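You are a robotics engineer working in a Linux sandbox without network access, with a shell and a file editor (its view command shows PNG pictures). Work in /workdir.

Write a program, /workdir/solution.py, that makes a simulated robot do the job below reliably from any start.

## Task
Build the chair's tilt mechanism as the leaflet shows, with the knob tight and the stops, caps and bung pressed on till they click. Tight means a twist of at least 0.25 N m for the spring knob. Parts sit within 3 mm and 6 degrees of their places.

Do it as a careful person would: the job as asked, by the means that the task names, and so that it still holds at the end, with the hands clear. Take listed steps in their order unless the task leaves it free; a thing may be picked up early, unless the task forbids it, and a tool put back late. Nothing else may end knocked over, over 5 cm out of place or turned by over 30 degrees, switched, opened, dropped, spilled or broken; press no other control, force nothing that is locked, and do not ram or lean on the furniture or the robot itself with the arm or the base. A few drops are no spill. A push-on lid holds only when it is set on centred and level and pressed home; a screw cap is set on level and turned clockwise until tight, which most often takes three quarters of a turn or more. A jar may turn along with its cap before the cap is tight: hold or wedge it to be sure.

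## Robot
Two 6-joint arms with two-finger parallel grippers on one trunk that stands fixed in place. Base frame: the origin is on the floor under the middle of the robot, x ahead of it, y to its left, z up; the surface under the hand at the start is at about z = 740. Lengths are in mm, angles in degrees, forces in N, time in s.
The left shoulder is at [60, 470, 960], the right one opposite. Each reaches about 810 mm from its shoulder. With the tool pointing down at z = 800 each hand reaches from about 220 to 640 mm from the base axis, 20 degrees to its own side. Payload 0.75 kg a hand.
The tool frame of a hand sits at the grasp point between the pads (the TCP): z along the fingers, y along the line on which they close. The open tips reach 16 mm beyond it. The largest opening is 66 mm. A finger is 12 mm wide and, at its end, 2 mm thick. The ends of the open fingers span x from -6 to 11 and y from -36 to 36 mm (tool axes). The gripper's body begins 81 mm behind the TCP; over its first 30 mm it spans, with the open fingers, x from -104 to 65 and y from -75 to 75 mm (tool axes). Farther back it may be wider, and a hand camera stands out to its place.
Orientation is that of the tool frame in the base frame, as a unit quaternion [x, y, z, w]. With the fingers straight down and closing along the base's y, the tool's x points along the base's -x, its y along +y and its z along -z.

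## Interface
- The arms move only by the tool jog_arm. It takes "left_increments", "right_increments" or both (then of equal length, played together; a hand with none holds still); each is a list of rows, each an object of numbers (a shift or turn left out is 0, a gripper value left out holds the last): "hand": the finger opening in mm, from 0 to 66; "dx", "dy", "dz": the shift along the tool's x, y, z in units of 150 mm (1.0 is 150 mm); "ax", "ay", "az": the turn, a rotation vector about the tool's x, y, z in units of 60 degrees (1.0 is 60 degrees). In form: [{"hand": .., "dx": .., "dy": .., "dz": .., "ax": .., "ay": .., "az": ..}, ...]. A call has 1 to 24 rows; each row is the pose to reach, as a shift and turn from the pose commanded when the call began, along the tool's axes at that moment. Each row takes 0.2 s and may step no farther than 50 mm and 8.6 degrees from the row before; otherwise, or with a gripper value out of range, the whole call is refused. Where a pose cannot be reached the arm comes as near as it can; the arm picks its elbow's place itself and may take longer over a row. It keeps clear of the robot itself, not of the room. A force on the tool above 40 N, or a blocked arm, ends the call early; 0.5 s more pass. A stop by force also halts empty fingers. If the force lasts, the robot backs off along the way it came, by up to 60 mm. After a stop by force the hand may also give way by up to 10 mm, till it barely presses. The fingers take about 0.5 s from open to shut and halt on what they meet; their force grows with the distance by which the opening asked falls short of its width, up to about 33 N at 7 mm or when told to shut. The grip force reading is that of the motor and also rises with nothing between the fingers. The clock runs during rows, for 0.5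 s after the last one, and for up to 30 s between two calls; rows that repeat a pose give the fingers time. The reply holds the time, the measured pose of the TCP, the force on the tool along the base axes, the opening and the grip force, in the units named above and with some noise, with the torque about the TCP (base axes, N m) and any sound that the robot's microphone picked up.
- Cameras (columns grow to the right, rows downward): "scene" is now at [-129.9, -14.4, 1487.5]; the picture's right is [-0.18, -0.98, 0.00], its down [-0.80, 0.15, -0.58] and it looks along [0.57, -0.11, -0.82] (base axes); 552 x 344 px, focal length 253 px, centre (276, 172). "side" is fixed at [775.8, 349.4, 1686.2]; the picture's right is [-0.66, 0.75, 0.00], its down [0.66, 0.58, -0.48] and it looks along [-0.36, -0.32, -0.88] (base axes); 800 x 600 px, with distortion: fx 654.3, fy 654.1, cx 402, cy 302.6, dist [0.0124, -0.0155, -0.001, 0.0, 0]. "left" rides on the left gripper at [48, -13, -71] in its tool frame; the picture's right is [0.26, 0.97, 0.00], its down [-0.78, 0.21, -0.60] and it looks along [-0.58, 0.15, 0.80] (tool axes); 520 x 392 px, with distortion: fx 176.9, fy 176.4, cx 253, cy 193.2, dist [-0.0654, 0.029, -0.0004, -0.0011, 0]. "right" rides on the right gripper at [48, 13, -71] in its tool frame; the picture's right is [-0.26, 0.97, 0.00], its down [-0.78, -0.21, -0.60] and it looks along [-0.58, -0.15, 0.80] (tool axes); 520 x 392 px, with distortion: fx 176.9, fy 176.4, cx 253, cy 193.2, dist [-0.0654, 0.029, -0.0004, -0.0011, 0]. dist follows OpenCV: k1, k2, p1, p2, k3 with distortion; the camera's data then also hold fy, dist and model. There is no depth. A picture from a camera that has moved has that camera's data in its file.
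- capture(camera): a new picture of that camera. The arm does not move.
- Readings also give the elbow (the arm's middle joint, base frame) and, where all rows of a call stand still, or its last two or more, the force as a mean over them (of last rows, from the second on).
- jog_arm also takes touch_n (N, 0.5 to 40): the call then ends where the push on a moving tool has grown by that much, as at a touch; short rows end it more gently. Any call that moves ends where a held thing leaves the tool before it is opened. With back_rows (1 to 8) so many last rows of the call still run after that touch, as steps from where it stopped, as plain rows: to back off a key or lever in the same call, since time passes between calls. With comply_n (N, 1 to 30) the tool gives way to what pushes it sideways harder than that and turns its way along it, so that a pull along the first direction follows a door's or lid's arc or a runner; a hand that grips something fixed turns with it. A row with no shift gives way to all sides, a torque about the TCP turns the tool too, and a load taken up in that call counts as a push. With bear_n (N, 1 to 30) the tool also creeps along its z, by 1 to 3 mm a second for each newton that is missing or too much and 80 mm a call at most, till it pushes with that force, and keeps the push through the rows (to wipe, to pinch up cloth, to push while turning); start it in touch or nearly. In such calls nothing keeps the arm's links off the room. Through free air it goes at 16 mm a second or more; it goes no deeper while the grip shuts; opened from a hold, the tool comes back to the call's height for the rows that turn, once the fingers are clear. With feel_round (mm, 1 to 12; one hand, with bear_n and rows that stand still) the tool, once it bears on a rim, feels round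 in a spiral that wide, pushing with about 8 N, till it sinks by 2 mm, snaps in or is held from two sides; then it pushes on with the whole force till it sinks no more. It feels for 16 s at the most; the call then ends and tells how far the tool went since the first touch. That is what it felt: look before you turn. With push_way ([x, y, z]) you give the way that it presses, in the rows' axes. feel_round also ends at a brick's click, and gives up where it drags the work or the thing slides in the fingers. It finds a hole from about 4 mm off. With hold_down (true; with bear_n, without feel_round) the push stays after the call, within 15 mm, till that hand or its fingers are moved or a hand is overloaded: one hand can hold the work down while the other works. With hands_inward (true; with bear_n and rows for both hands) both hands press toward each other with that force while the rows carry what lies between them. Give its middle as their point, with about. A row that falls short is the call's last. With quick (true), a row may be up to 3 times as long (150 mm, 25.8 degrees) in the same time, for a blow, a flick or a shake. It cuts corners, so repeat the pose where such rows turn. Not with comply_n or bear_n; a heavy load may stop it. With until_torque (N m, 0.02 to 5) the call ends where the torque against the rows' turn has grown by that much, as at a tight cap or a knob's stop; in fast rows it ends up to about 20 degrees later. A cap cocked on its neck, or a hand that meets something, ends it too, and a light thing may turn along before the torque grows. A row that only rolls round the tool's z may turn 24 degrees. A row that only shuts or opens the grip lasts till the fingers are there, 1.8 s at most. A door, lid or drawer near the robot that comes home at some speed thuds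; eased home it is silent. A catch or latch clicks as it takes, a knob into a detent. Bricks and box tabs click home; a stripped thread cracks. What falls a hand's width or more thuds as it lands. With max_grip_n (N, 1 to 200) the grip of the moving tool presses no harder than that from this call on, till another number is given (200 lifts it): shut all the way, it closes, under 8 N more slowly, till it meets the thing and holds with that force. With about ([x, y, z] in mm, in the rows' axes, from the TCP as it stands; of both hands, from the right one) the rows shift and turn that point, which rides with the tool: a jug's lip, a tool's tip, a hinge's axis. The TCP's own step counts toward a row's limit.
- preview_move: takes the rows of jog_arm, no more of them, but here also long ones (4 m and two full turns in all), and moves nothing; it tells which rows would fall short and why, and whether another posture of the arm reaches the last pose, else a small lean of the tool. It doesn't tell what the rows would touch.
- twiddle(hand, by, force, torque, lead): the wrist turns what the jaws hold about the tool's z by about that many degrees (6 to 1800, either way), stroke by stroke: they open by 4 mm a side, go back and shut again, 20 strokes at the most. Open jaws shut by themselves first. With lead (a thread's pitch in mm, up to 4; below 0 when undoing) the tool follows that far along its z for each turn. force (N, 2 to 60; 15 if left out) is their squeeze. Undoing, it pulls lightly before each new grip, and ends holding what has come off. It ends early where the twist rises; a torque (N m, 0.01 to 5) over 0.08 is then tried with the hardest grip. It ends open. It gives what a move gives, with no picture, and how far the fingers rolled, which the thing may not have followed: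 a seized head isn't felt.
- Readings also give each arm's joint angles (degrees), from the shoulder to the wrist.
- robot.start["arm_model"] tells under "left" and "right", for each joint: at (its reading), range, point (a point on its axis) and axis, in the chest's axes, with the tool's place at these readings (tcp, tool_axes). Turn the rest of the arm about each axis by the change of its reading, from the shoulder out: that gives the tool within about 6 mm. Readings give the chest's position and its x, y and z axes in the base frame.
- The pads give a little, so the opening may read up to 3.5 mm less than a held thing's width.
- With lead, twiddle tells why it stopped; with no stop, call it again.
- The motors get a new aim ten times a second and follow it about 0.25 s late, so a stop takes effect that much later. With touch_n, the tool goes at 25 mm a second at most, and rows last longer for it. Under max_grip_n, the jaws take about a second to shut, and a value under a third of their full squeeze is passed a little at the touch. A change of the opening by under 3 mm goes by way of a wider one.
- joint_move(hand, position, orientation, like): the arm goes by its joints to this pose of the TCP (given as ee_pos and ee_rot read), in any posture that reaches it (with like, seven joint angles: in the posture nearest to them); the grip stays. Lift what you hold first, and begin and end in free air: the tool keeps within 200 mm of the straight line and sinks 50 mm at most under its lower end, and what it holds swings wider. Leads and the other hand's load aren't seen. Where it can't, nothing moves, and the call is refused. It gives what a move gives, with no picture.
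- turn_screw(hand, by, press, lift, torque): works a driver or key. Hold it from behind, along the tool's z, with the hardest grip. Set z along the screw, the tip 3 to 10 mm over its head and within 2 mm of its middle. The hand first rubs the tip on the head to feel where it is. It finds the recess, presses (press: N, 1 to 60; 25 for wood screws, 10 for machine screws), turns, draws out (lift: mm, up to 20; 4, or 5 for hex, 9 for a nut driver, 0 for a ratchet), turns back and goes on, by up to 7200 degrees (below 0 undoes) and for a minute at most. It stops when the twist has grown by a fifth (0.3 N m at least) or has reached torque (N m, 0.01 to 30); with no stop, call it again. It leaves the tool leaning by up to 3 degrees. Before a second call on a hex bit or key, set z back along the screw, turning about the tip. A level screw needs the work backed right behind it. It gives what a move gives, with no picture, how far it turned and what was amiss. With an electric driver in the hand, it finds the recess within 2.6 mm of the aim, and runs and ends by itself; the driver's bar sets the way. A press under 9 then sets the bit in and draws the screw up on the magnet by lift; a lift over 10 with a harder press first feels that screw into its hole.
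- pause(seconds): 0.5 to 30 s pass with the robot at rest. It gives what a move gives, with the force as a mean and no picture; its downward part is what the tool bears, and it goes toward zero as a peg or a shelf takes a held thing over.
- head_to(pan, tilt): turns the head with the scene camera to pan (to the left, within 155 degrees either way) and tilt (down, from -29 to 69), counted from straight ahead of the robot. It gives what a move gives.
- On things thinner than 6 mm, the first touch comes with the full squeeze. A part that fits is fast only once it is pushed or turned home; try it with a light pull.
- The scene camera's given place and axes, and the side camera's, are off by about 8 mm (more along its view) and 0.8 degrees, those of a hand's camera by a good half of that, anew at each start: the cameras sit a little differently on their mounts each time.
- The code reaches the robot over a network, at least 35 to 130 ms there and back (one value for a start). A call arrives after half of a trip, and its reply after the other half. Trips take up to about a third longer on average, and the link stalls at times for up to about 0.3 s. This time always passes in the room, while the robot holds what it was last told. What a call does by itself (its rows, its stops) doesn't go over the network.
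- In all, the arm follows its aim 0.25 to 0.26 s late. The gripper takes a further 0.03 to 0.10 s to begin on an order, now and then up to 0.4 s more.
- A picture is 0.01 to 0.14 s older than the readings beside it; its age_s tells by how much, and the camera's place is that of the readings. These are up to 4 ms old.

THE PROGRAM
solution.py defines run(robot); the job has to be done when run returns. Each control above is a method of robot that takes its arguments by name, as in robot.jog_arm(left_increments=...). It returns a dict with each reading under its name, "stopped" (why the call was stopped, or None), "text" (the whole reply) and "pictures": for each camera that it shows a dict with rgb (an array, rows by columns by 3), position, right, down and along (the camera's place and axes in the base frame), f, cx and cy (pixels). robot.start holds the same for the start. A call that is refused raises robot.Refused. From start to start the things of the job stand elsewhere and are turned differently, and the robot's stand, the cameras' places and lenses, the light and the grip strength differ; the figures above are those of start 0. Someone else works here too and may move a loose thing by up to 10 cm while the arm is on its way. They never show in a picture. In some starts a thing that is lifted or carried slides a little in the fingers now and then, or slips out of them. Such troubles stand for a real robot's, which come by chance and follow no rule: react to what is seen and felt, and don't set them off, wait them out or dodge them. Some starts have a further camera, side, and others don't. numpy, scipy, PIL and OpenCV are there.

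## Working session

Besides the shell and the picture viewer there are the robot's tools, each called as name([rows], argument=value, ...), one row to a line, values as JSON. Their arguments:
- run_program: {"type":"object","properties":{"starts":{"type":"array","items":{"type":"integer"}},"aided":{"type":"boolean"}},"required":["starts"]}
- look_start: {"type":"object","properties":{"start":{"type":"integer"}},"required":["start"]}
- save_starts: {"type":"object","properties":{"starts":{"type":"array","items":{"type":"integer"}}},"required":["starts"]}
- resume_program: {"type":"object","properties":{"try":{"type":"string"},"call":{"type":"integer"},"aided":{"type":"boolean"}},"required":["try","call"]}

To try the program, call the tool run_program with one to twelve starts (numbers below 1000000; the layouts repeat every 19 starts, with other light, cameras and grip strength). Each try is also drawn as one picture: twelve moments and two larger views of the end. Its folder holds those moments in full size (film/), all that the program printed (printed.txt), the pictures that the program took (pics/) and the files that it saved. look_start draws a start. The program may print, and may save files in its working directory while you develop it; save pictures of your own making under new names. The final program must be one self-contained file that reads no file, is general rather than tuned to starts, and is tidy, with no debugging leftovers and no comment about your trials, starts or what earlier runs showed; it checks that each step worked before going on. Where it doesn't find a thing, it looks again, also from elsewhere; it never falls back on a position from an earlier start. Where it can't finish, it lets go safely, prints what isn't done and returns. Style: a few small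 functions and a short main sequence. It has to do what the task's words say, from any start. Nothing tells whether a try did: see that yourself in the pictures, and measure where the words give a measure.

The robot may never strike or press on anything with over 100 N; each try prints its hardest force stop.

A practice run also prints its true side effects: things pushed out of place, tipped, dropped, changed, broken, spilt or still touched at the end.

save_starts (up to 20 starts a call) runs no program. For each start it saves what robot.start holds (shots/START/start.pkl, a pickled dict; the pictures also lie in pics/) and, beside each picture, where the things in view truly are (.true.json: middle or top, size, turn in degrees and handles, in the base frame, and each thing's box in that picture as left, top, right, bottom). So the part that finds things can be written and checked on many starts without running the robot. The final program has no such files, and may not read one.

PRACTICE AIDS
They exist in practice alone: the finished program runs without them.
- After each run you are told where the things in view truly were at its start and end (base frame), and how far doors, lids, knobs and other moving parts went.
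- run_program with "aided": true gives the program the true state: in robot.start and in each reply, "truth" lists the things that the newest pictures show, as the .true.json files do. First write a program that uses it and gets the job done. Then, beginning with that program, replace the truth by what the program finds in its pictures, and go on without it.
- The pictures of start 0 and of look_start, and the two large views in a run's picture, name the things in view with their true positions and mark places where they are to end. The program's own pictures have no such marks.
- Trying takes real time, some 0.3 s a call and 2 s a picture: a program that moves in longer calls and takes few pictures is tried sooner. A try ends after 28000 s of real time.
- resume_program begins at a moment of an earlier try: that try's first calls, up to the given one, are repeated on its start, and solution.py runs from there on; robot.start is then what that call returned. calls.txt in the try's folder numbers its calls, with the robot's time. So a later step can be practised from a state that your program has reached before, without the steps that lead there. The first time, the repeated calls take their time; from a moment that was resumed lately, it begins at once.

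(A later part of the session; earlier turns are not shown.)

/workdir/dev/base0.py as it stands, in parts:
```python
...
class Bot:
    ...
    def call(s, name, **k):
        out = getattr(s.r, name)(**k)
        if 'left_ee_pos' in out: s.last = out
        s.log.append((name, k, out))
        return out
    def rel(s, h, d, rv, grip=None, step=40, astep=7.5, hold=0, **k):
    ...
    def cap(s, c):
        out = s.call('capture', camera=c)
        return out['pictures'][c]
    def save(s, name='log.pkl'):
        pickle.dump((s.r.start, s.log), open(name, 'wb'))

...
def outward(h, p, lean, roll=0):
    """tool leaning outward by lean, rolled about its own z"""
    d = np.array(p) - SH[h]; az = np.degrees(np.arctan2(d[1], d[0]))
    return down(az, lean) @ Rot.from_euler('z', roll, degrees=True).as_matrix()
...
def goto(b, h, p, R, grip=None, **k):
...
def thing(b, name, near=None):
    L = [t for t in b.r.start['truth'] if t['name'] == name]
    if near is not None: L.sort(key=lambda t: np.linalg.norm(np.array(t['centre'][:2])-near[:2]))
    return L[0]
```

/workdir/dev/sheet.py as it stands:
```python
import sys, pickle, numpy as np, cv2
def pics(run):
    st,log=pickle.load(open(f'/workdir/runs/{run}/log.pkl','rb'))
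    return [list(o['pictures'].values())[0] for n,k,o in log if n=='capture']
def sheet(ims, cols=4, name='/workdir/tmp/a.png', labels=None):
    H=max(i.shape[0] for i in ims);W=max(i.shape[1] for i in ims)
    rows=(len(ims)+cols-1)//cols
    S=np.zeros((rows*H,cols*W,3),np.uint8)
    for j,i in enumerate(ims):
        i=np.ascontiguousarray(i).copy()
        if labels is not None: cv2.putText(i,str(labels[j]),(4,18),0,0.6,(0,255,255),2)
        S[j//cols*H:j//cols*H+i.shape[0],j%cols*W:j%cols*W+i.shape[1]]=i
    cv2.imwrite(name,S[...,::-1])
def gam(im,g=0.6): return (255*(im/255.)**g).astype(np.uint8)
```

View /workdir/tmp/b.png

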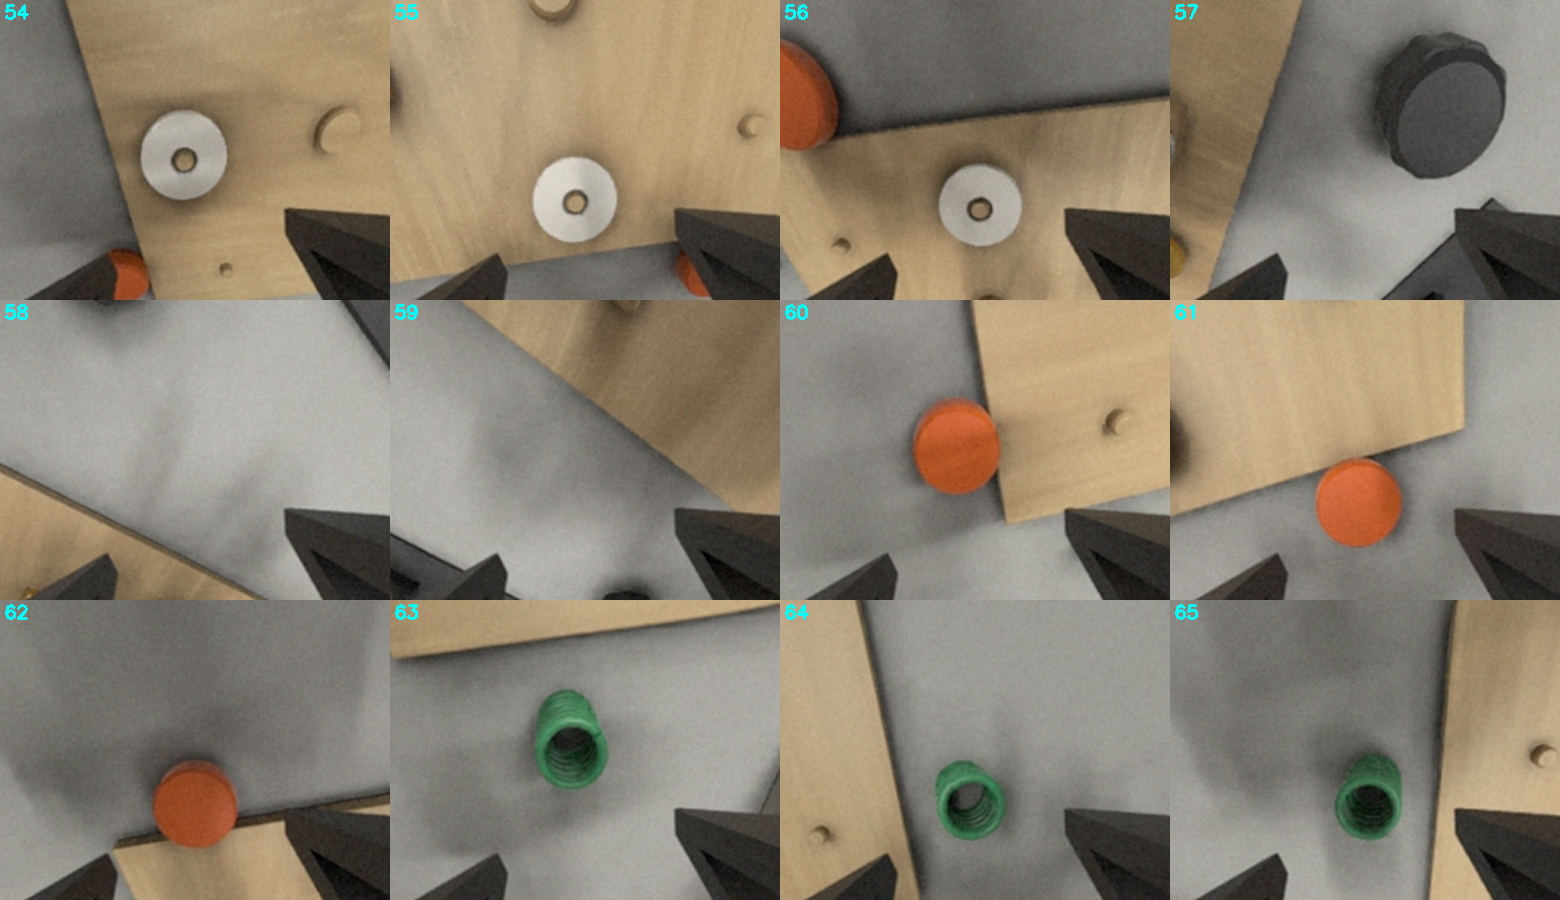

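```bash
cd /workdir/dev; cat > geo.py <<'E'
import cv2
import numpy as np
from scipy.spatial.transform import Rotation

X, Y, Z = np.eye(3)


def unit(v):
    v = np.asarray(v, float)
    return v / np.maximum(np.linalg.norm(v, axis=-1, keepdims=True), 1e-12)


def pose(p=(0, 0, 0), R=None):
    T = np.eye(4)
    T[:3, 3] = p
    if R is not None:
        T[:3, :3] = R
    return T


def turn(axis, degrees):
    return Rotation.from_rotvec(unit(axis) * np.radians(degrees)).as_matrix()


def inv(T):
    return pose(-T[:3, :3].T @ T[:3, 3], T[:3, :3].T)


def apply(T, points):
    return np.asarray(points, float) @ T[:3, :3].T + T[:3, 3]


def to_pose(v):
    """Pose from a shift in mm and a rotation vector in degrees."""
    return pose(v[:3], Rotation.from_rotvec(v[3:6], degrees=True).as_matrix())


def to_vector(T):
    return np.r_[T[:3, 3], Rotation.from_matrix(T[:3, :3]).as_rotvec(degrees=True)]


def frame(z, x=None):
    """Axes with the given z, and x as near as possible to the given one."""
    z = unit(z)
    if x is None:
        x = X if abs(z[0]) < 0.8 else Y
    y = unit(np.cross(z, x))
    return np.column_stack([np.cross(y, z), y, z])


class Solid:
    """A box, or a cylinder or cone along its own z, as a body or as a hole."""

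    def __init__(self, place, half, paint, radii=None):
        self.place, self.half, self.paint, self.radii = place, np.array(half, float), paint, radii

    def span(self, eye, rays):
        """Where each ray enters and leaves, and the numbers of the faces there."""
        o, d = apply(inv(self.place), eye), rays @ self.place[:3, :3]
        d = np.where(np.abs(d) < 1e-9, 1e-9, d)
        a, b = (-self.half - o) / d, (self.half - o) / d
        near, far = np.minimum(a, b), np.maximum(a, b)
        if self.radii:
            r = np.mean(self.radii)
            A, B, C = (d[:, :2] ** 2).sum(1), d[:, :2] @ o[:2], o[:2] @ o[:2] - r * r
            root = np.sqrt(np.maximum(B * B - A * C, 0))
            near[:, :2], far[:, :2] = ((-B - root) / A)[:, None], ((-B + root) / A - 1e-9)[:, None]
        return near.max(1), far.min(1), near.argmax(1), far.argmin(1)

    def edges(self, eye, step):
        """Points and tangents along the sharp edges and the outline seen from the eye."""
        points, tangents = [], []

        def line(a, b):
            n = max(2, int(round(np.linalg.norm(b - a) / step)))
            points.append(a + np.outer((np.arange(n) + 0.5) / n, b - a))
            tangents.append(np.tile(unit(b - a), (n, 1)))

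        h = self.half
        if self.radii:
            for r, z in zip(self.radii, (-h[2], h[2])):
                n = max(12, int(round(6.3 * r / step)))
                c, s = np.cos(np.arange(n) * 2 * np.pi / n), np.sin(np.arange(n) * 2 * np.pi / n)
                points.append(np.c_[r * c, r * s, np.full(n, z)])
                tangents.append(np.c_[-s, c, 0 * c])
            o = apply(inv(self.place), eye)
            there = np.mean(self.radii) + (self.radii[1] - self.radii[0]) * o[2] / (2 * h[2])
            wide = np.arccos(np.clip(there / max(np.hypot(*o[:2]), 1e-6), -1, 1))
            for a in np.arctan2(o[1], o[0]) + np.array([-wide, wide]):
                out = np.array([np.cos(a), np.sin(a), 0])
                line(out * self.radii[0] - Z * h[2], out * self.radii[1] + Z * h[2])
        else:
            for k in range(3):
                for signs in ((1, 1), (1, -1), (-1, 1), (-1, -1)):
                    end = np.roll((1,) + signs, k) * h
                    line(end - 2 * h[k] * np.eye(3)[k], end)
        return apply(self.place, np.vstack(points)), np.vstack(tangents) @ self.place[:3, :3].T


def box(xs, ys, zs, paint):
    ends = np.array([xs, ys, zs], float)
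    return Solid(pose(ends.mean(1)), np.abs(ends[:, 1] - ends[:, 0]) / 2, paint)


def rod(r, start, end, paint, at=(0, 0, 0), axis=Z):
    radii = tuple(np.broadcast_to(r, 2).astype(float))
    place = pose(np.add(at, axis * (start + end) / 2), frame(axis * np.sign(end - start)))
    return Solid(place, (max(radii), max(radii), abs(end - start) / 2), paint, radii)


def cast(solids, eye, rays):
    """Distance, solid and face that each ray meets first; solid -1 where it meets none."""
    depth, which, face = np.full(len(rays), np.inf), np.full(len(rays), -1), np.zeros(len(rays), int)
    holes = [(k, s.span(eye, rays)) for k, s in enumerate(solids) if s.paint is None]
    for k, s in enumerate(solids):
        if s.paint is None:
            continue
        near, far, side, _ = s.span(eye, rays)
        for j, (a, b, _, wall) in holes:
            inside = (a <= near + 1e-6) & (near < b)
            near, side = np.where(inside, b, near), np.where(inside, 3 * (j + 1) + wall, side)
        hit = (near < far - 1e-5) & (near > 0) & (near < depth)
        depth[hit], which[hit], face[hit] = near[hit], k, side[hit]
    return depth, which, face


def placed(solids, T):
    return [Solid(T @ s.place, s.half, s.paint, s.radii) for s in solids]


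class View:
    """One picture with its lens; points are in the camera's frame."""

    def __init__(self, picture):
        self.f = np.array([picture["f"], picture.get("fy", picture["f"])])
        self.centre = np.array([picture["cx"], picture["cy"]])
        self.dist = np.array(picture.get("dist", np.zeros(5)), float)
        axes = np.column_stack([picture[k] for k in ("right", "down", "along")])
        self.place = pose(picture["position"], Rotation.from_matrix(axes).as_matrix())
        self.rgb = picture["rgb"].astype(np.float32)

    def _bend(self, q):
        k1, k2, p1, p2, k3 = self.dist
        x, y = q[..., 0], q[..., 1]
        r = np.minimum(x * x + y * y, 6.0)
        g = 1 + r * (k1 + r * (k2 + r * k3))
        return np.stack([x * g + 2 * p1 * x * y + p2 * (r + 2 * x * x),
                         y * g + 2 * p2 * x * y + p1 * (r + 2 * y * y)], -1)

    def pixels(self, points):
        return self._bend(points[..., :2] / np.maximum(points[..., 2:], 1e-3)) * self.f + self.centre

    def rays(self, pixels):
        goal = (np.asarray(pixels, float) - self.centre) / self.f
        q = goal.copy()
        for _ in range(12):
            q += 0.85 * (goal - self._bend(q))
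        return unit(np.concatenate([q, np.ones(q.shape[:-1] + (1,))], -1))

    def inside(self, pixels, margin=3):
        h, w = self.rgb.shape[:2]
        return np.all((pixels > margin) & (pixels < (w - 1 - margin, h - 1 - margin)), axis=-1)


def sample(image, pixels):
    p = np.atleast_3d(pixels.astype(np.float32)) if pixels.ndim == 3 else pixels.astype(np.float32)[None]
    out = cv2.remap(image, p[..., 0], p[..., 1], cv2.INTER_LINEAR, borderMode=cv2.BORDER_REPLICATE)
    return out if pixels.ndim == 3 else out[0]
E
cat > viz.py <<'E'
from geo import *
import pickle
np.set_printoptions(precision=2, suppress=True, linewidth=200)
def visible(view, solids, step=2.0):
    """solids in camera frame -> idx, P, tangents"""
    E=[s.edges(np.zeros(3),step) for s in solids]
    P=np.vstack([e[0] for e in E]);T=np.vstack([e[1] for e in E])
    uv=view.pixels(P); t=unit(view.pixels(P+0.05*T)-uv); n=np.c_[t[:,1],-t[:,0]]
    ok=(P[:,2]>10)&view.inside(uv)
    D=np.linalg.norm(P,axis=1)
    da,wa,fa=cast(solids,np.zeros(3),view.rays(uv+0.3*n)); db,wb,fb=cast(solids,np.zeros(3),view.rays(uv-0.3*n))
    ok&=(np.maximum(da,db)>D-1.5)&(np.minimum(da,db)<D+6)&((wa!=wb)|(fa!=fb))
    return ok,P,uv,n,wa,wb
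def overlay(view, solids, z=3, g=0.7, im=None, col=(0,255,0), step=1.5):
    if im is None: im=cv2.resize((255*(view.rgb/255)**g).astype(np.uint8),None,fx=z,fy=z,interpolation=cv2.INTER_CUBIC)
    ok,P,uv,n,wa,wb=visible(view,solids,step)
    for p in uv[ok]: cv2.circle(im,tuple(np.round(((p+0.5)*z-0.5)*16).astype(int)),12,col,-1,cv2.LINE_AA,4)
    return im
def load(run):
    st,log=pickle.load(open(f'/workdir/runs/{run}/log.pkl','rb'))
    out=[];last=st
    for n,k,o in log:
        if 'left_ee_pos' in o: last=o
        if n=='capture': out.append((k['camera'],View(o['pictures'][k['camera']]),last,o.get('truth')))
    return st,out
def tool(r,h): return pose(r[h+'_ee_pos'],Rotation.from_quat(r[h+'_ee_rot']).as_matrix())
def tpose(t,z=None):
    c=list(t['centre']); 
    if z is not None: c[2]=z
    return pose(c,turn(Z,t['yaw']))
E
cat > t1.py <<'E'
from viz import *
from sheet import sheet
st,V=load('003_start15')
def plate(t=4,hx=63,hy=98,hr=4,px=18,py=-62,qy=85,pr=3,ph=10,cx0=31,cx1=43,cr=16,cz=30,cy=0,sy=55,sr=5):
    S=[box((-75,75),(-110,110),(0,t),'dark')]
    S+=[rod(hr,-1,t+1,None,(a*hx,b*hy,0)) for a in(-1,1) for b in (-1,1)]
    S+=[rod(pr,t,ph,'steel',p) for p in((-px,py,0),(px,py,0),(0,qy,0))]
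    for a in(-1,1): S+=[box((a*cx0,a*cx1),(cy-cr,cy+cr),(t,cz),'dark'),rod(cr,a*cx0,a*cx1,'dark',(0,cy,cz),X)]
    S+=[rod(8,-50,50,None,(0,cy,cz),X),rod(sr,t,92,'steel',(0,sy,0))]
    return S
if __name__=='__main__':
    T=pose((410,-15,740),turn(Z,-90))
    ims=[overlay(V[i][1],placed(plate(),inv(V[i][1].place)@T),2)[:500] for i in(2,11,15,17)]
    sheet(ims,2)
E
python3 t1.py
```

```text
(no output)
```

View /workdir/tmp/a.png

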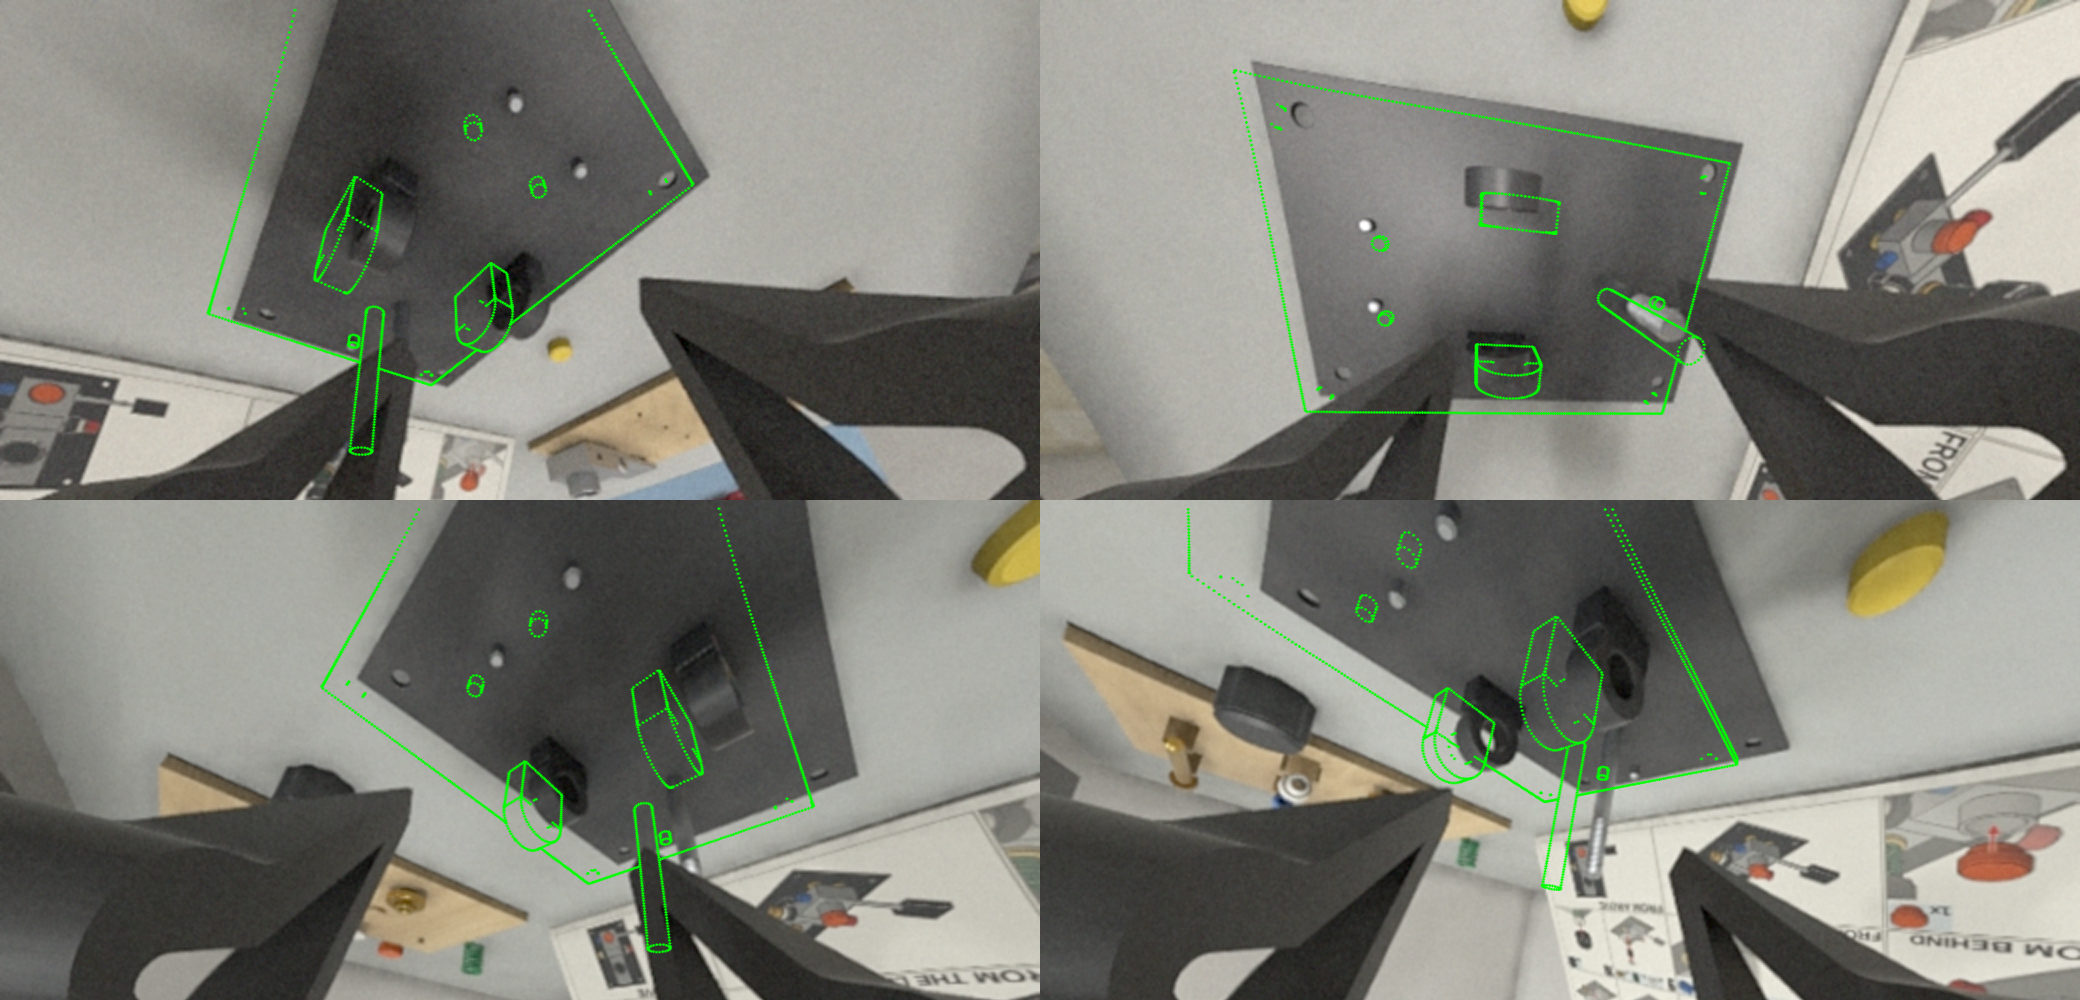

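```bash
cd /workdir; cat dev/base0.py > solution.py; cat >> solution.py <<'E'

def run(robot):
    b = Bot(robot)
    c = np.array(thing(b, 'cheek plate')['centre'])
    home = {'left': [400, 330, 1000], 'right': [400, -330, 1000]}
    for h in home: goto(b, h, home[h], outward(h, home[h], 0))
    for h in home:
        p = np.array([620, 560 if h == 'left' else -560, 900.])
        goto(b, h, p, outward(h, p, 25))
        for g in (66, 45, 22, 0):
            o = b.rel(h, [0,0,0], [0,0,0], grip=g, hold=2)
            print(g, o[h+'_finger_gap'])
            b.cap(h)
        goto(b, h, home[h], outward(h, home[h], 0), grip=66)
    if abs(c[1]+15) < 1:
        h = 'right'
        p = np.array([c[0]-20, c[1]-10, 880.])
        goto(b, h, p, outward(h, p, 15, 60), hold=2)
        for ax in range(3):
            for s in [2]*6+[-2]*12+[2]*6:
                d = np.zeros(3); d[ax] = s
                o = b.rel(h, d, [0,0,0], hold=1)
            
        for ax in range(3):
            for s in [8, 8, -8, -8, -8, -8, 8, 8]:
                d = np.zeros(3); d[ax] = s
                o = b.rel(h, d, [0,0,0], hold=1)
                b.cap(h)
    b.save()
E
```

```text
(no output)
```

run_program(starts=[15,2,5,7], aided=true)

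```text
start 15: the program ran to its end; ended at 120 s after 143 calls; force stops 0; side effects: none; picture: runs/004_start15/film.png
truly, at the start (base frame, mm): cheek plate middle [410.0, -15.0, 786.0], turned -90.0 degrees; socket rocker middle [549.0, 329.0, 785.0], turned -1.0 degrees; pivot bush middle [379.0, 311.0, 776.0], turned 89.0 degrees; pivot bush middle [345.0, -263.0, 776.0], turned 90.0 degrees; pivot pin middle [270.0, -333.0, 776.0], turned -25.0 degrees; paddle lever middle [304.0, 334.0, 776.0], turned -53.0 degrees; spring seat middle [420.0, -260.0, 766.0], turned -90.0 degrees; tension spring middle [585.0, -368.0, 762.0], turned 125.0 degrees; thrust washer middle [420.0, -402.0, 764.0], turned -90.0 degrees; tilt stop middle [341.0, 334.0, 758.0], turned -4.0 degrees; tilt stop middle [429.0, 98.0, 746.0], turned 40.0 degrees; tilt stop middle [361.0, 174.0, 746.0], turned -120.0 degrees; pin cap middle [381.0, 394.0, 776.0], turned 7.0 degrees; lever cap middle [345.0, -349.0, 776.0], turned 63.0 degrees; spring knob middle [312.0, -188.0, 756.0], turned -89.0 degrees; socket bung middle [497.0, -452.0, 752.0], turned 45.0 degrees
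truly, at the end (base frame, mm): cheek plate middle [410.0, -15.0, 786.0], turned -90.0 degrees; socket rocker middle [549.0, 329.0, 785.0], turned -1.0 degrees; pivot bush middle [379.0, 311.0, 776.0], turned 89.0 degrees; pivot bush middle [345.0, -263.0, 776.0], turned 90.0 degrees; pivot pin middle [270.0, -333.0, 776.0], turned -25.0 degrees; paddle lever middle [304.0, 334.0, 776.0], turned -53.0 degrees; spring seat middle [420.0, -260.0, 766.0], turned -90.0 degrees; tension spring middle [585.0, -368.0, 762.0], turned 125.0 degrees; thrust washer middle [420.0, -402.0, 764.0], turned -90.0 degrees; tilt stop middle [341.0, 334.0, 758.0], turned -4.0 degrees; tilt stop middle [429.0, 98.0, 746.0], turned 40.0 degrees; tilt stop middle [361.0, 174.0, 746.0], turned -120.0 degrees; pin cap middle [381.0, 394.0, 776.0], turned 7.0 degrees; lever cap middle [345.0, -349.0, 776.0], turned 63.0 degrees; spring knob middle [312.0, -188.0, 756.0], turned -89.0 degrees; socket bung middle [497.0, -452.0, 752.0], turned 45.0 degrees
66 66.0
45 45.1
22 21.9
0 0.0
66 66.0
45 45.1
22 21.9
0 0.0

start 2: the program ran to its end; ended at 24 s after 22 calls; force stops 0; side effects: none; picture: runs/004_start2/film.png
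truly, at the start (base frame, mm): cheek plate middle [433.0, -100.0, 786.0], turned -81.0 degrees; socket rocker middle [565.0, 220.0, 785.0], turned 0.0 degrees; pivot bush middle [395.0, 198.0, 776.0], turned 90.0 degrees; pivot bush middle [395.0, -363.0, 776.0], turned 90.0 degrees; pivot pin middle [320.0, -433.0, 776.0], turned -26.0 degrees; paddle lever middle [320.0, 220.0, 776.0], turned -52.0 degrees; spring seat middle [470.0, -360.0, 766.0], turned -90.0 degrees; tension spring middle [552.0, -525.0, 774.0], turned -176.0 degrees; thrust washer middle [470.0, -502.0, 764.0], turned -90.0 degrees; tilt stop middle [432.0, 386.0, 746.0], turned -178.0 degrees; tilt stop middle [589.0, -75.0, 746.0], turned -127.0 degrees; tilt stop middle [632.0, 177.0, 746.0], turned -106.0 degrees; pin cap middle [395.0, 281.0, 776.0], turned 8.0 degrees; lever cap middle [395.0, -449.0, 776.0], turned 64.0 degrees; spring knob middle [563.0, -409.0, 768.0], turned 111.0 degrees; socket bung middle [315.0, -310.0, 752.0], turned -77.0 degrees
truly, at the end (base frame, mm): cheek plate middle [433.0, -100.0, 786.0], turned -81.0 degrees; socket rocker middle [565.0, 220.0, 785.0], turned 0.0 degrees; pivot bush middle [395.0, 198.0, 776.0], turned 90.0 degrees; pivot bush middle [395.0, -363.0, 776.0], turned 90.0 degrees; pivot pin middle [320.0, -433.0, 776.0], turned -26.0 degrees; paddle lever middle [320.0, 220.0, 776.0], turned -52.0 degrees; spring seat middle [470.0, -360.0, 766.0], turned -90.0 degrees; tension spring middle [552.0, -525.0, 774.0], turned -176.0 degrees; thrust washer middle [470.0, -502.0, 764.0], turned -90.0 degrees; tilt stop middle [432.0, 386.0, 746.0], turned -178.0 degrees; tilt stop middle [589.0, -75.0, 746.0], turned -127.0 degrees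; tilt stop middle [632.0, 177.0, 746.0], turned -106.0 degrees; pin cap middle [395.0, 281.0, 776.0], turned 8.0 degrees; lever cap middle [395.0, -449.0, 776.0], turned 64.0 degrees; spring knob middle [563.0, -409.0, 768.0], turned 111.0 degrees; socket bung middle [315.0, -310.0, 752.0], turned -77.0 degrees
66 65.9
45 45.0
22 22.0
0 0.0
66 65.9
45 45.0
22 22.0
0 0.0

start 5: the program ran to its end; ended at 25 s after 22 calls; force stops 0; side effects: none; picture: runs/004_start5/film.png
truly, at the start (base frame, mm): cheek plate middle [415.0, -112.0, 786.0], turned -86.0 degrees; socket rocker middle [536.0, 319.0, 785.0], turned 3.0 degrees; pivot bush middle [367.0, 287.0, 776.0], turned 93.0 degrees; pivot bush middle [395.0, -263.0, 776.0], turned 90.0 degrees; pivot pin middle [320.0, -333.0, 776.0], turned -25.0 degrees; paddle lever middle [291.0, 305.0, 776.0], turned -49.0 degrees; spring seat middle [470.0, -260.0, 766.0], turned -90.0 degrees; tension spring middle [591.0, -208.0, 762.0], turned -7.0 degrees; thrust washer middle [470.0, -402.0, 764.0], turned -90.0 degrees; tilt stop middle [410.0, 510.0, 746.0], turned -140.0 degrees; tilt stop middle [400.0, 234.0, 758.0], turned -132.0 degrees; tilt stop middle [521.0, 100.0, 746.0], turned 112.0 degrees; pin cap middle [363.0, 370.0, 776.0], turned 12.0 degrees; lever cap middle [395.0, -349.0, 776.0], turned 63.0 degrees; spring knob middle [633.0, -354.0, 756.0], turned -12.0 degrees; socket bung middle [423.0, -490.0, 752.0], turned -147.0 degrees
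truly, at the end (base frame, mm): cheek plate middle [415.0, -112.0, 786.0], turned -86.0 degrees; socket rocker middle [536.0, 319.0, 785.0], turned 3.0 degrees; pivot bush middle [367.0, 287.0, 776.0], turned 93.0 degrees; pivot bush middle [395.0, -263.0, 776.0], turned 90.0 degrees; pivot pin middle [320.0, -333.0, 776.0], turned -25.0 degrees; paddle lever middle [291.0, 305.0, 776.0], turned -49.0 degrees; spring seat middle [470.0, -260.0, 766.0], turned -90.0 degrees; tension spring middle [591.0, -208.0, 762.0], turned -7.0 degrees; thrust washer middle [470.0, -402.0, 764.0], turned -90.0 degrees; tilt stop middle [410.0, 510.0, 746.0], turned -140.0 degrees; tilt stop middle [400.0, 234.0, 758.0], turned -132.0 degrees; tilt stop middle [521.0, 100.0, 746.0], turned 112.0 degrees; pin cap middle [363.0, 370.0, 776.0], turned 12.0 degrees; lever cap middle [395.0, -349.0, 776.0], turned 63.0 degrees; spring knob middle [633.0, -354.0, 756.0], turned -12.0 degrees; socket bung middle [423.0, -490.0, 752.0], turned -147.0 degrees
66 66.0
45 45.0
22 21.9
0 0.0
66 66.0
45 45.0
22 21.9
0 0.0

start 7: the program ran to its end; ended at 24 s after 22 calls; force stops 0; side effects: none; picture: runs/004_start7/film.png
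truly, at the start (base frame, mm): cheek plate middle [420.0, -124.0, 786.0], turned -97.0 degrees; socket rocker middle [595.0, 330.0, 785.0], turned -14.0 degrees; pivot bush middle [425.0, 350.0, 776.0], turned 76.0 degrees; pivot bush middle [395.0, -263.0, 776.0], turned 90.0 degrees; pivot pin middle [320.0, -333.0, 776.0], turned -25.0 degrees; paddle lever middle [357.0, 390.0, 776.0], turned -66.0 degrees; spring seat middle [470.0, -260.0, 766.0], turned -90.0 degrees; tension spring middle [574.0, -145.0, 762.0], turned -77.0 degrees; thrust washer middle [470.0, -402.0, 764.0], turned -90.0 degrees; tilt stop middle [457.0, 126.0, 746.0], turned -165.0 degrees; tilt stop middle [554.0, 160.0, 746.0], turned -78.0 degrees; tilt stop middle [271.0, 191.0, 746.0], turned -156.0 degrees; pin cap middle [445.0, 431.0, 776.0], turned -6.0 degrees; lever cap middle [395.0, -349.0, 776.0], turned 63.0 degrees; spring knob middle [486.0, -464.0, 756.0], turned -162.0 degrees; socket bung middle [412.0, -449.0, 752.0], turned 49.0 degrees
truly, at the end (base frame, mm): cheek plate middle [420.0, -124.0, 786.0], turned -97.0 degrees; socket rocker middle [595.0, 330.0, 785.0], turned -14.0 degrees; pivot bush middle [425.0, 350.0, 776.0], turned 76.0 degrees; pivot bush middle [395.0, -263.0, 776.0], turned 90.0 degrees; pivot pin middle [320.0, -333.0, 776.0], turned -25.0 degrees; paddle lever middle [357.0, 390.0, 776.0], turned -66.0 degrees; spring seat middle [470.0, -260.0, 766.0], turned -90.0 degrees; tension spring middle [574.0, -145.0, 762.0], turned -77.0 degrees; thrust washer middle [470.0, -402.0, 764.0], turned -90.0 degrees; tilt stop middle [457.0, 126.0, 746.0], turned -165.0 degrees; tilt stop middle [554.0, 160.0, 746.0], turned -78.0 degrees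; tilt stop middle [271.0, 191.0, 746.0], turned -156.0 degrees; pin cap middle [445.0, 431.0, 776.0], turned -6.0 degrees; lever cap middle [395.0, -349.0, 776.0], turned 63.0 degrees; spring knob middle [486.0, -464.0, 756.0], turned -162.0 degrees; socket bung middle [412.0, -449.0, 752.0], turned 49.0 degrees
66 66.0
45 44.9
22 22.1
0 0.0
66 66.0
45 44.9
22 22.1
0 0.0
```

```bash
ls /workdir/runs
```

```text
002_start0
003_start15
004_start15
004_start2
004_start5
004_start7
```

```bash
cd /workdir/dev; cat > t2.py <<'E'
from viz import *
from sheet import *
st,log=pickle.load(open('/workdir/runs/004_start15/log.pkl','rb'))
J=[(k,o) for n,k,o in log if n=='jog_arm'][-97:]
T0=tool(J[0][1],'right'); c=np.zeros(3)
for i,(k,o) in enumerate(J[1:]):
    r=k['right_increments'][-1]; c+=np.array([r['dx'],r['dy'],r['dz']])*150
    if i<72 and i%2==0: continue
    print(c,to_vector(inv(T0)@tool(o,'right')),np.array(o['right_joint angles'])[[0,1,3,4,5,6]],o['right_ft_force'])
P=pics('004_start2')
sheet([cv2.resize(gam(P[i]['rgb'],.5)[100:],None,fx=2,fy=2,interpolation=cv2.INTER_CUBIC) for i in (0,3,4,6)],2)
E
python3 t2.py
```

```text
[4. 0. 0.] [ 1.78  2.19  0.24 -0.23 -0.23  0.11] [53.8 34.6 74.2 -0.7 56.3 60.7] [1.0, 2.1, 1.3]
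[8. 0. 0.] [ 7.32  0.93  3.86  0.24 -0.02  0.1 ] [54.3 34.6 75.  -0.8 55.8 61.3] [4.9, 6.3, 1.2]
[12.  0.  0.] [12.38 -1.01  8.1   0.48  0.08  0.09] [54.7 34.6 76.  -1.  55.3 61.8] [7.0, 7.9, -0.4]
[8. 0. 0.] [12.64 -1.55  7.53  0.71  0.18  0.08] [54.7 34.6 76.  -1.  55.5 61.7] [0.1, 0.3, -2.5]
[4. 0. 0.] [10.24 -0.64  4.65  0.6   0.32 -0.01] [54.5 34.5 75.4 -0.9 56.  61.4] [-4.2, -4.5, -2.6]
[0. 0. 0.] [ 5.93  0.87  1.55  0.23 -0.01 -0.02] [54.2 34.5 74.7 -0.8 56.4 61. ] [-5.5, -7.1, -0.7]
[-4.  0.  0.] [ 2.24  2.42 -0.18  0.11 -0.01 -0.01] [53.9 34.7 73.9 -0.7 56.7 60.7] [-6.7, -8.2, 0.7]
[-8.  0.  0.] [-1.57  1.73  0.6   0.11 -0.01 -0.01] [53.5 35.  73.5 -0.6 56.9 60.2] [-7.2, -7.9, 0.0]
[-12.   0.   0.] [-5.52  1.8   1.26  0.11 -0.01 -0.01] [53.1 35.5 72.5 -0.4 57.3 59.7] [-5.6, -6.0, 0.6]
[-8.  0.  0.] [-5.89  2.03  1.37 -0.01 -0.11 -0.01] [53.1 35.5 72.5 -0.4 57.3 59.7] [0.9, 0.5, -0.3]
[-4.  0.  0.] [-4.82  0.55  3.89  0.12 -0.13  0.09] [53.1 35.5 73.1 -0.4 56.8 59.8] [4.6, 4.9, 0.8]
[0. 0. 0.] [-1.03 -0.51  6.64  0.24  0.09  0.11] [53.4 35.5 73.8 -0.5 56.4 60.2] [5.2, 7.6, 0.0]
[0. 4. 0.] [1.61 1.61 4.69 0.49 0.07 0.2 ] [53.8 35.5 73.3 -0.6 57.  60.7] [-4.5, -6.1, -0.9]
[0. 8. 0.] [ 1.3   6.88  0.74  0.13 -0.03  0.22] [54.1 35.6 72.2 -0.7 57.6 61. ] [-6.1, -9.0, 0.2]
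[ 0. 12.  0.] [ 0.86 10.87  0.66  0.12 -0.14  0.21] [54.2 36.2 70.9 -0.8 58.3 61.2] [-5.1, -8.9, -0.3]
[0. 8. 0.] [ 1.63 10.01  2.84 -0.12 -0.23  0.1 ] [54.3 36.3 71.4 -0.8 57.5 61.2] [2.1, 3.2, 0.8]
[0. 4. 0.] [3.8  5.77 7.59 0.37 0.09 0.09] [54.2 36.2 72.5 -0.8 57.  61.1] [5.3, 7.8, 0.3]
[0. 0. 0.] [ 6.31  1.   12.18  0.72  0.42 -0.01] [54.2 36.1 73.9 -0.8 56.2 61. ] [5.9, 10.4, -0.4]
[ 0. -4.  0.] [ 6.34 -2.84 10.28  0.84  0.41  0.1 ] [54.  35.2 75.2 -0.7 55.7 60.8] [6.6, 10.2, -1.7]
[ 0. -8.  0.] [ 5.6  -6.59 10.47  0.7   0.21 -0.15] [53.7 34.7 76.3 -0.6 55.1 60.4] [6.1, 9.2, -1.4]
[  0. -12.   0.] [  6.45 -10.28  10.36   0.83   0.3   -0.03] [53.6 34.2 77.4 -0.6 54.5 60.2] [7.1, 9.8, -2.2]
[ 0. -8.  0.] [  6.59 -11.11   9.84   0.95   0.41  -0.03] [53.6 34.2 77.4 -0.6 54.9 60.2] [-0.2, -0.9, -2.3]
[ 0. -4.  0.] [ 4.25 -7.25  5.55  0.58  0.22 -0.14] [53.6 34.1 76.4 -0.6 55.5 60.3] [-2.9, -5.5, -1.2]
[0. 0. 0.] [ 2.37 -1.54  0.47  0.12 -0.14  0.21] [53.7 34.2 75.1 -0.6 56.1 60.6] [-5.7, -8.9, -0.1]
[0. 0. 4.] [ 2.61 -1.27  5.04  0.24 -0.02  0.1 ] [53.7 34.9 74.7 -0.6 56.  60.6] [-5.0, -8.5, 0.5]
[0. 0. 8.] [ 1.76 -0.1   7.9   0.12 -0.14  0.21] [53.7 35.3 74.6 -0.6 55.5 60.6] [-3.7, -5.9, 1.8]
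[ 0.  0. 12.] [ 2.01 -0.15 11.48  0.01 -0.14  0.21] [53.7 35.7 74.5 -0.6 55.2 60.6] [-4.0, -6.2, 0.7]
[0. 0. 8.] [ 2.47 -0.61 11.41  0.24 -0.02  0.1 ] [53.7 35.7 74.4 -0.6 55.4 60.6] [-1.9, -3.8, -0.3]
[0. 0. 4.] [ 2.95 -1.66 11.22  0.6   0.19  0.09] [53.8 35.7 74.4 -0.6 55.8 60.6] [1.5, 0.5, -2.7]
[0. 0. 0.] [ 3.64 -2.3  10.88  0.83  0.29  0.08] [53.8 35.7 74.4 -0.6 56.1 60.6] [4.5, 6.6, -1.7]
[ 0.  0. -4.] [ 4.29 -3.14  9.05  1.07  0.51  0.09] [53.8 35.5 74.4 -0.6 56.6 60.6] [3.1, 3.4, -3.7]
[ 0.  0. -8.] [ 3.88 -2.56  5.51  0.95  0.4   0.09] [53.8 35.1 74.4 -0.6 56.9 60.6] [3.7, 5.3, -2.8]
[  0.   0. -12.] [ 3.45 -1.64  0.3   0.83  0.29  0.08] [53.8 34.5 74.4 -0.6 57.3 60.6] [4.6, 6.6, -2.6]
[ 0.  0. -8.] [ 3.15 -1.14  0.04  0.6   0.19  0.09] [53.8 34.5 74.4 -0.6 57.1 60.6] [4.5, 5.6, -0.1]
[ 0.  0. -4.] [ 2.11  0.19 -0.25  0.12 -0.02  0.11] [53.8 34.4 74.5 -0.6 56.5 60.6] [3.2, 5.3, 0.5]
[0. 0. 0.] [ 1.75  1.09  0.11 -0.12 -0.23  0.1 ] [53.8 34.4 74.5 -0.6 56.3 60.6] [0.2, -1.5, 0.2]
[8. 0. 0.] [ 7.18  1.36  3.35  0.   -0.13  0.1 ] [54.3 34.5 75.2 -0.8 55.7 61.2] [4.0, 5.0, 0.4]
[16.  0.  0.] [17.71 -0.75  9.49  0.6   0.19  0.09] [55.3 34.5 76.6 -1.1 54.9 62.3] [7.6, 8.2, -2.0]
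[8. 0. 0.] [13.91 -0.24  6.41  0.59  0.2  -0.02] [54.9 34.4 76.  -1.  55.5 61.8] [-4.0, -5.7, -1.3]
[0. 0. 0.] [ 4.48 -0.15  1.42  0.23 -0.14  0.08] [54.  34.4 74.9 -0.7 56.2 60.9] [-5.7, -7.7, -0.2]
[-8.  0.  0.] [-3.59  1.77  0.68  0.12 -0.13  0.09] [53.3 35.2 73.  -0.5 57.1 60. ] [-7.0, -8.4, -0.4]
[-16.   0.   0.] [-11.06   1.18   0.75   0.12  -0.13   0.09] [52.6 35.9 71.7 -0.3 57.8 59.2] [-6.3, -8.7, -0.3]
[-8.  0.  0.] [-10.15   0.13   3.28   0.12  -0.14   0.21] [52.6 35.9 72.2 -0.3 57.3 59.3] [5.0, 5.2, 2.1]
[0. 0. 0.] [ 2.08 -1.19  9.99  0.83  0.29  0.08] [53.7 35.8 73.8 -0.6 56.5 60.4] [5.8, 6.3, -2.5]
[0. 8. 0.] [ 0.96  6.91  1.83  0.24 -0.02  0.1 ] [54.  35.8 72.  -0.7 57.7 60.9] [-6.4, -9.1, -0.4]
[ 0. 16.  0.] [-0.07 14.43  0.96  0.12 -0.14  0.21] [54.4 37.  69.4 -0.8 59.  61.2] [-6.5, -8.7, -1.3]
[0. 8. 0.] [3.29 8.86 8.87 0.49 0.2  0.1 ] [54.4 37.  71.2 -0.8 57.7 61.3] [5.9, 8.5, -0.6]
[0. 0. 0.] [ 5.87  1.34 11.8   0.83  0.29  0.08] [54.2 36.1 73.7 -0.8 56.3 61. ] [5.9, 8.8, -2.0]
[ 0. -8.  0.] [ 5.71 -6.26 10.33  0.71  0.18  0.08] [53.7 34.8 76.2 -0.6 55.1 60.5] [7.2, 9.2, -2.0]
[  0. -16.   0.] [  5.24 -14.14  10.9    0.71   0.31  -0.02] [53.3 33.8 78.4 -0.5 53.9 59.9] [5.9, 8.5, -1.3]
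[ 0. -8.  0.] [ 2.78 -9.73  5.51  0.47  0.1  -0.03] [53.3 33.8 77.1 -0.5 54.9 59.9] [-3.7, -5.8, -1.5]
[0. 0. 0.] [ 0.97 -1.23  2.38  0.12 -0.13  0.09] [53.6 34.6 74.8 -0.6 56.  60.4] [-6.1, -9.1, -1.0]
[0. 0. 8.] [ 1.04 -1.39 10.61  0.36 -0.04  0.2 ] [53.6 35.6 74.5 -0.6 55.5 60.4] [-5.9, -8.5, 0.4]
[ 0.  0. 16.] [ 0.99 -1.19 17.17  0.12 -0.13  0.09] [53.6 36.4 74.4 -0.6 54.6 60.4] [-4.5, -6.2, 0.5]
[0. 0. 8.] [ 2.14 -2.64 17.    0.6   0.19  0.09] [53.6 36.4 74.4 -0.6 55.2 60.4] [-0.7, -1.3, -1.7]
[0. 0. 0.] [ 3.19 -4.45 15.11  1.2   0.51  0.08] [53.6 36.2 74.4 -0.6 56.1 60.4] [2.8, 3.2, -3.6]
[ 0.  0. -8.] [ 2.07 -2.52  4.94  0.73  0.29  0.21] [53.6 35.  74.4 -0.6 56.7 60.4] [4.6, 7.8, -2.5]
[  0.   0. -16.] [ 2.68 -3.48 -2.8   1.07  0.51  0.09] [53.6 34.2 74.4 -0.6 57.9 60.4] [3.3, 2.6, -3.8]
[ 0.  0. -8.] [ 1.45 -1.35 -2.88  0.37  0.09  0.09] [53.6 34.2 74.4 -0.6 57.2 60.4] [0.7, 0.6, -0.4]
[0. 0. 0.] [ 0.16  0.85 -2.73 -0.23 -0.23  0.11] [53.6 34.2 74.4 -0.6 56.5 60.4] [-0.7, -2.1, 2.4]
```

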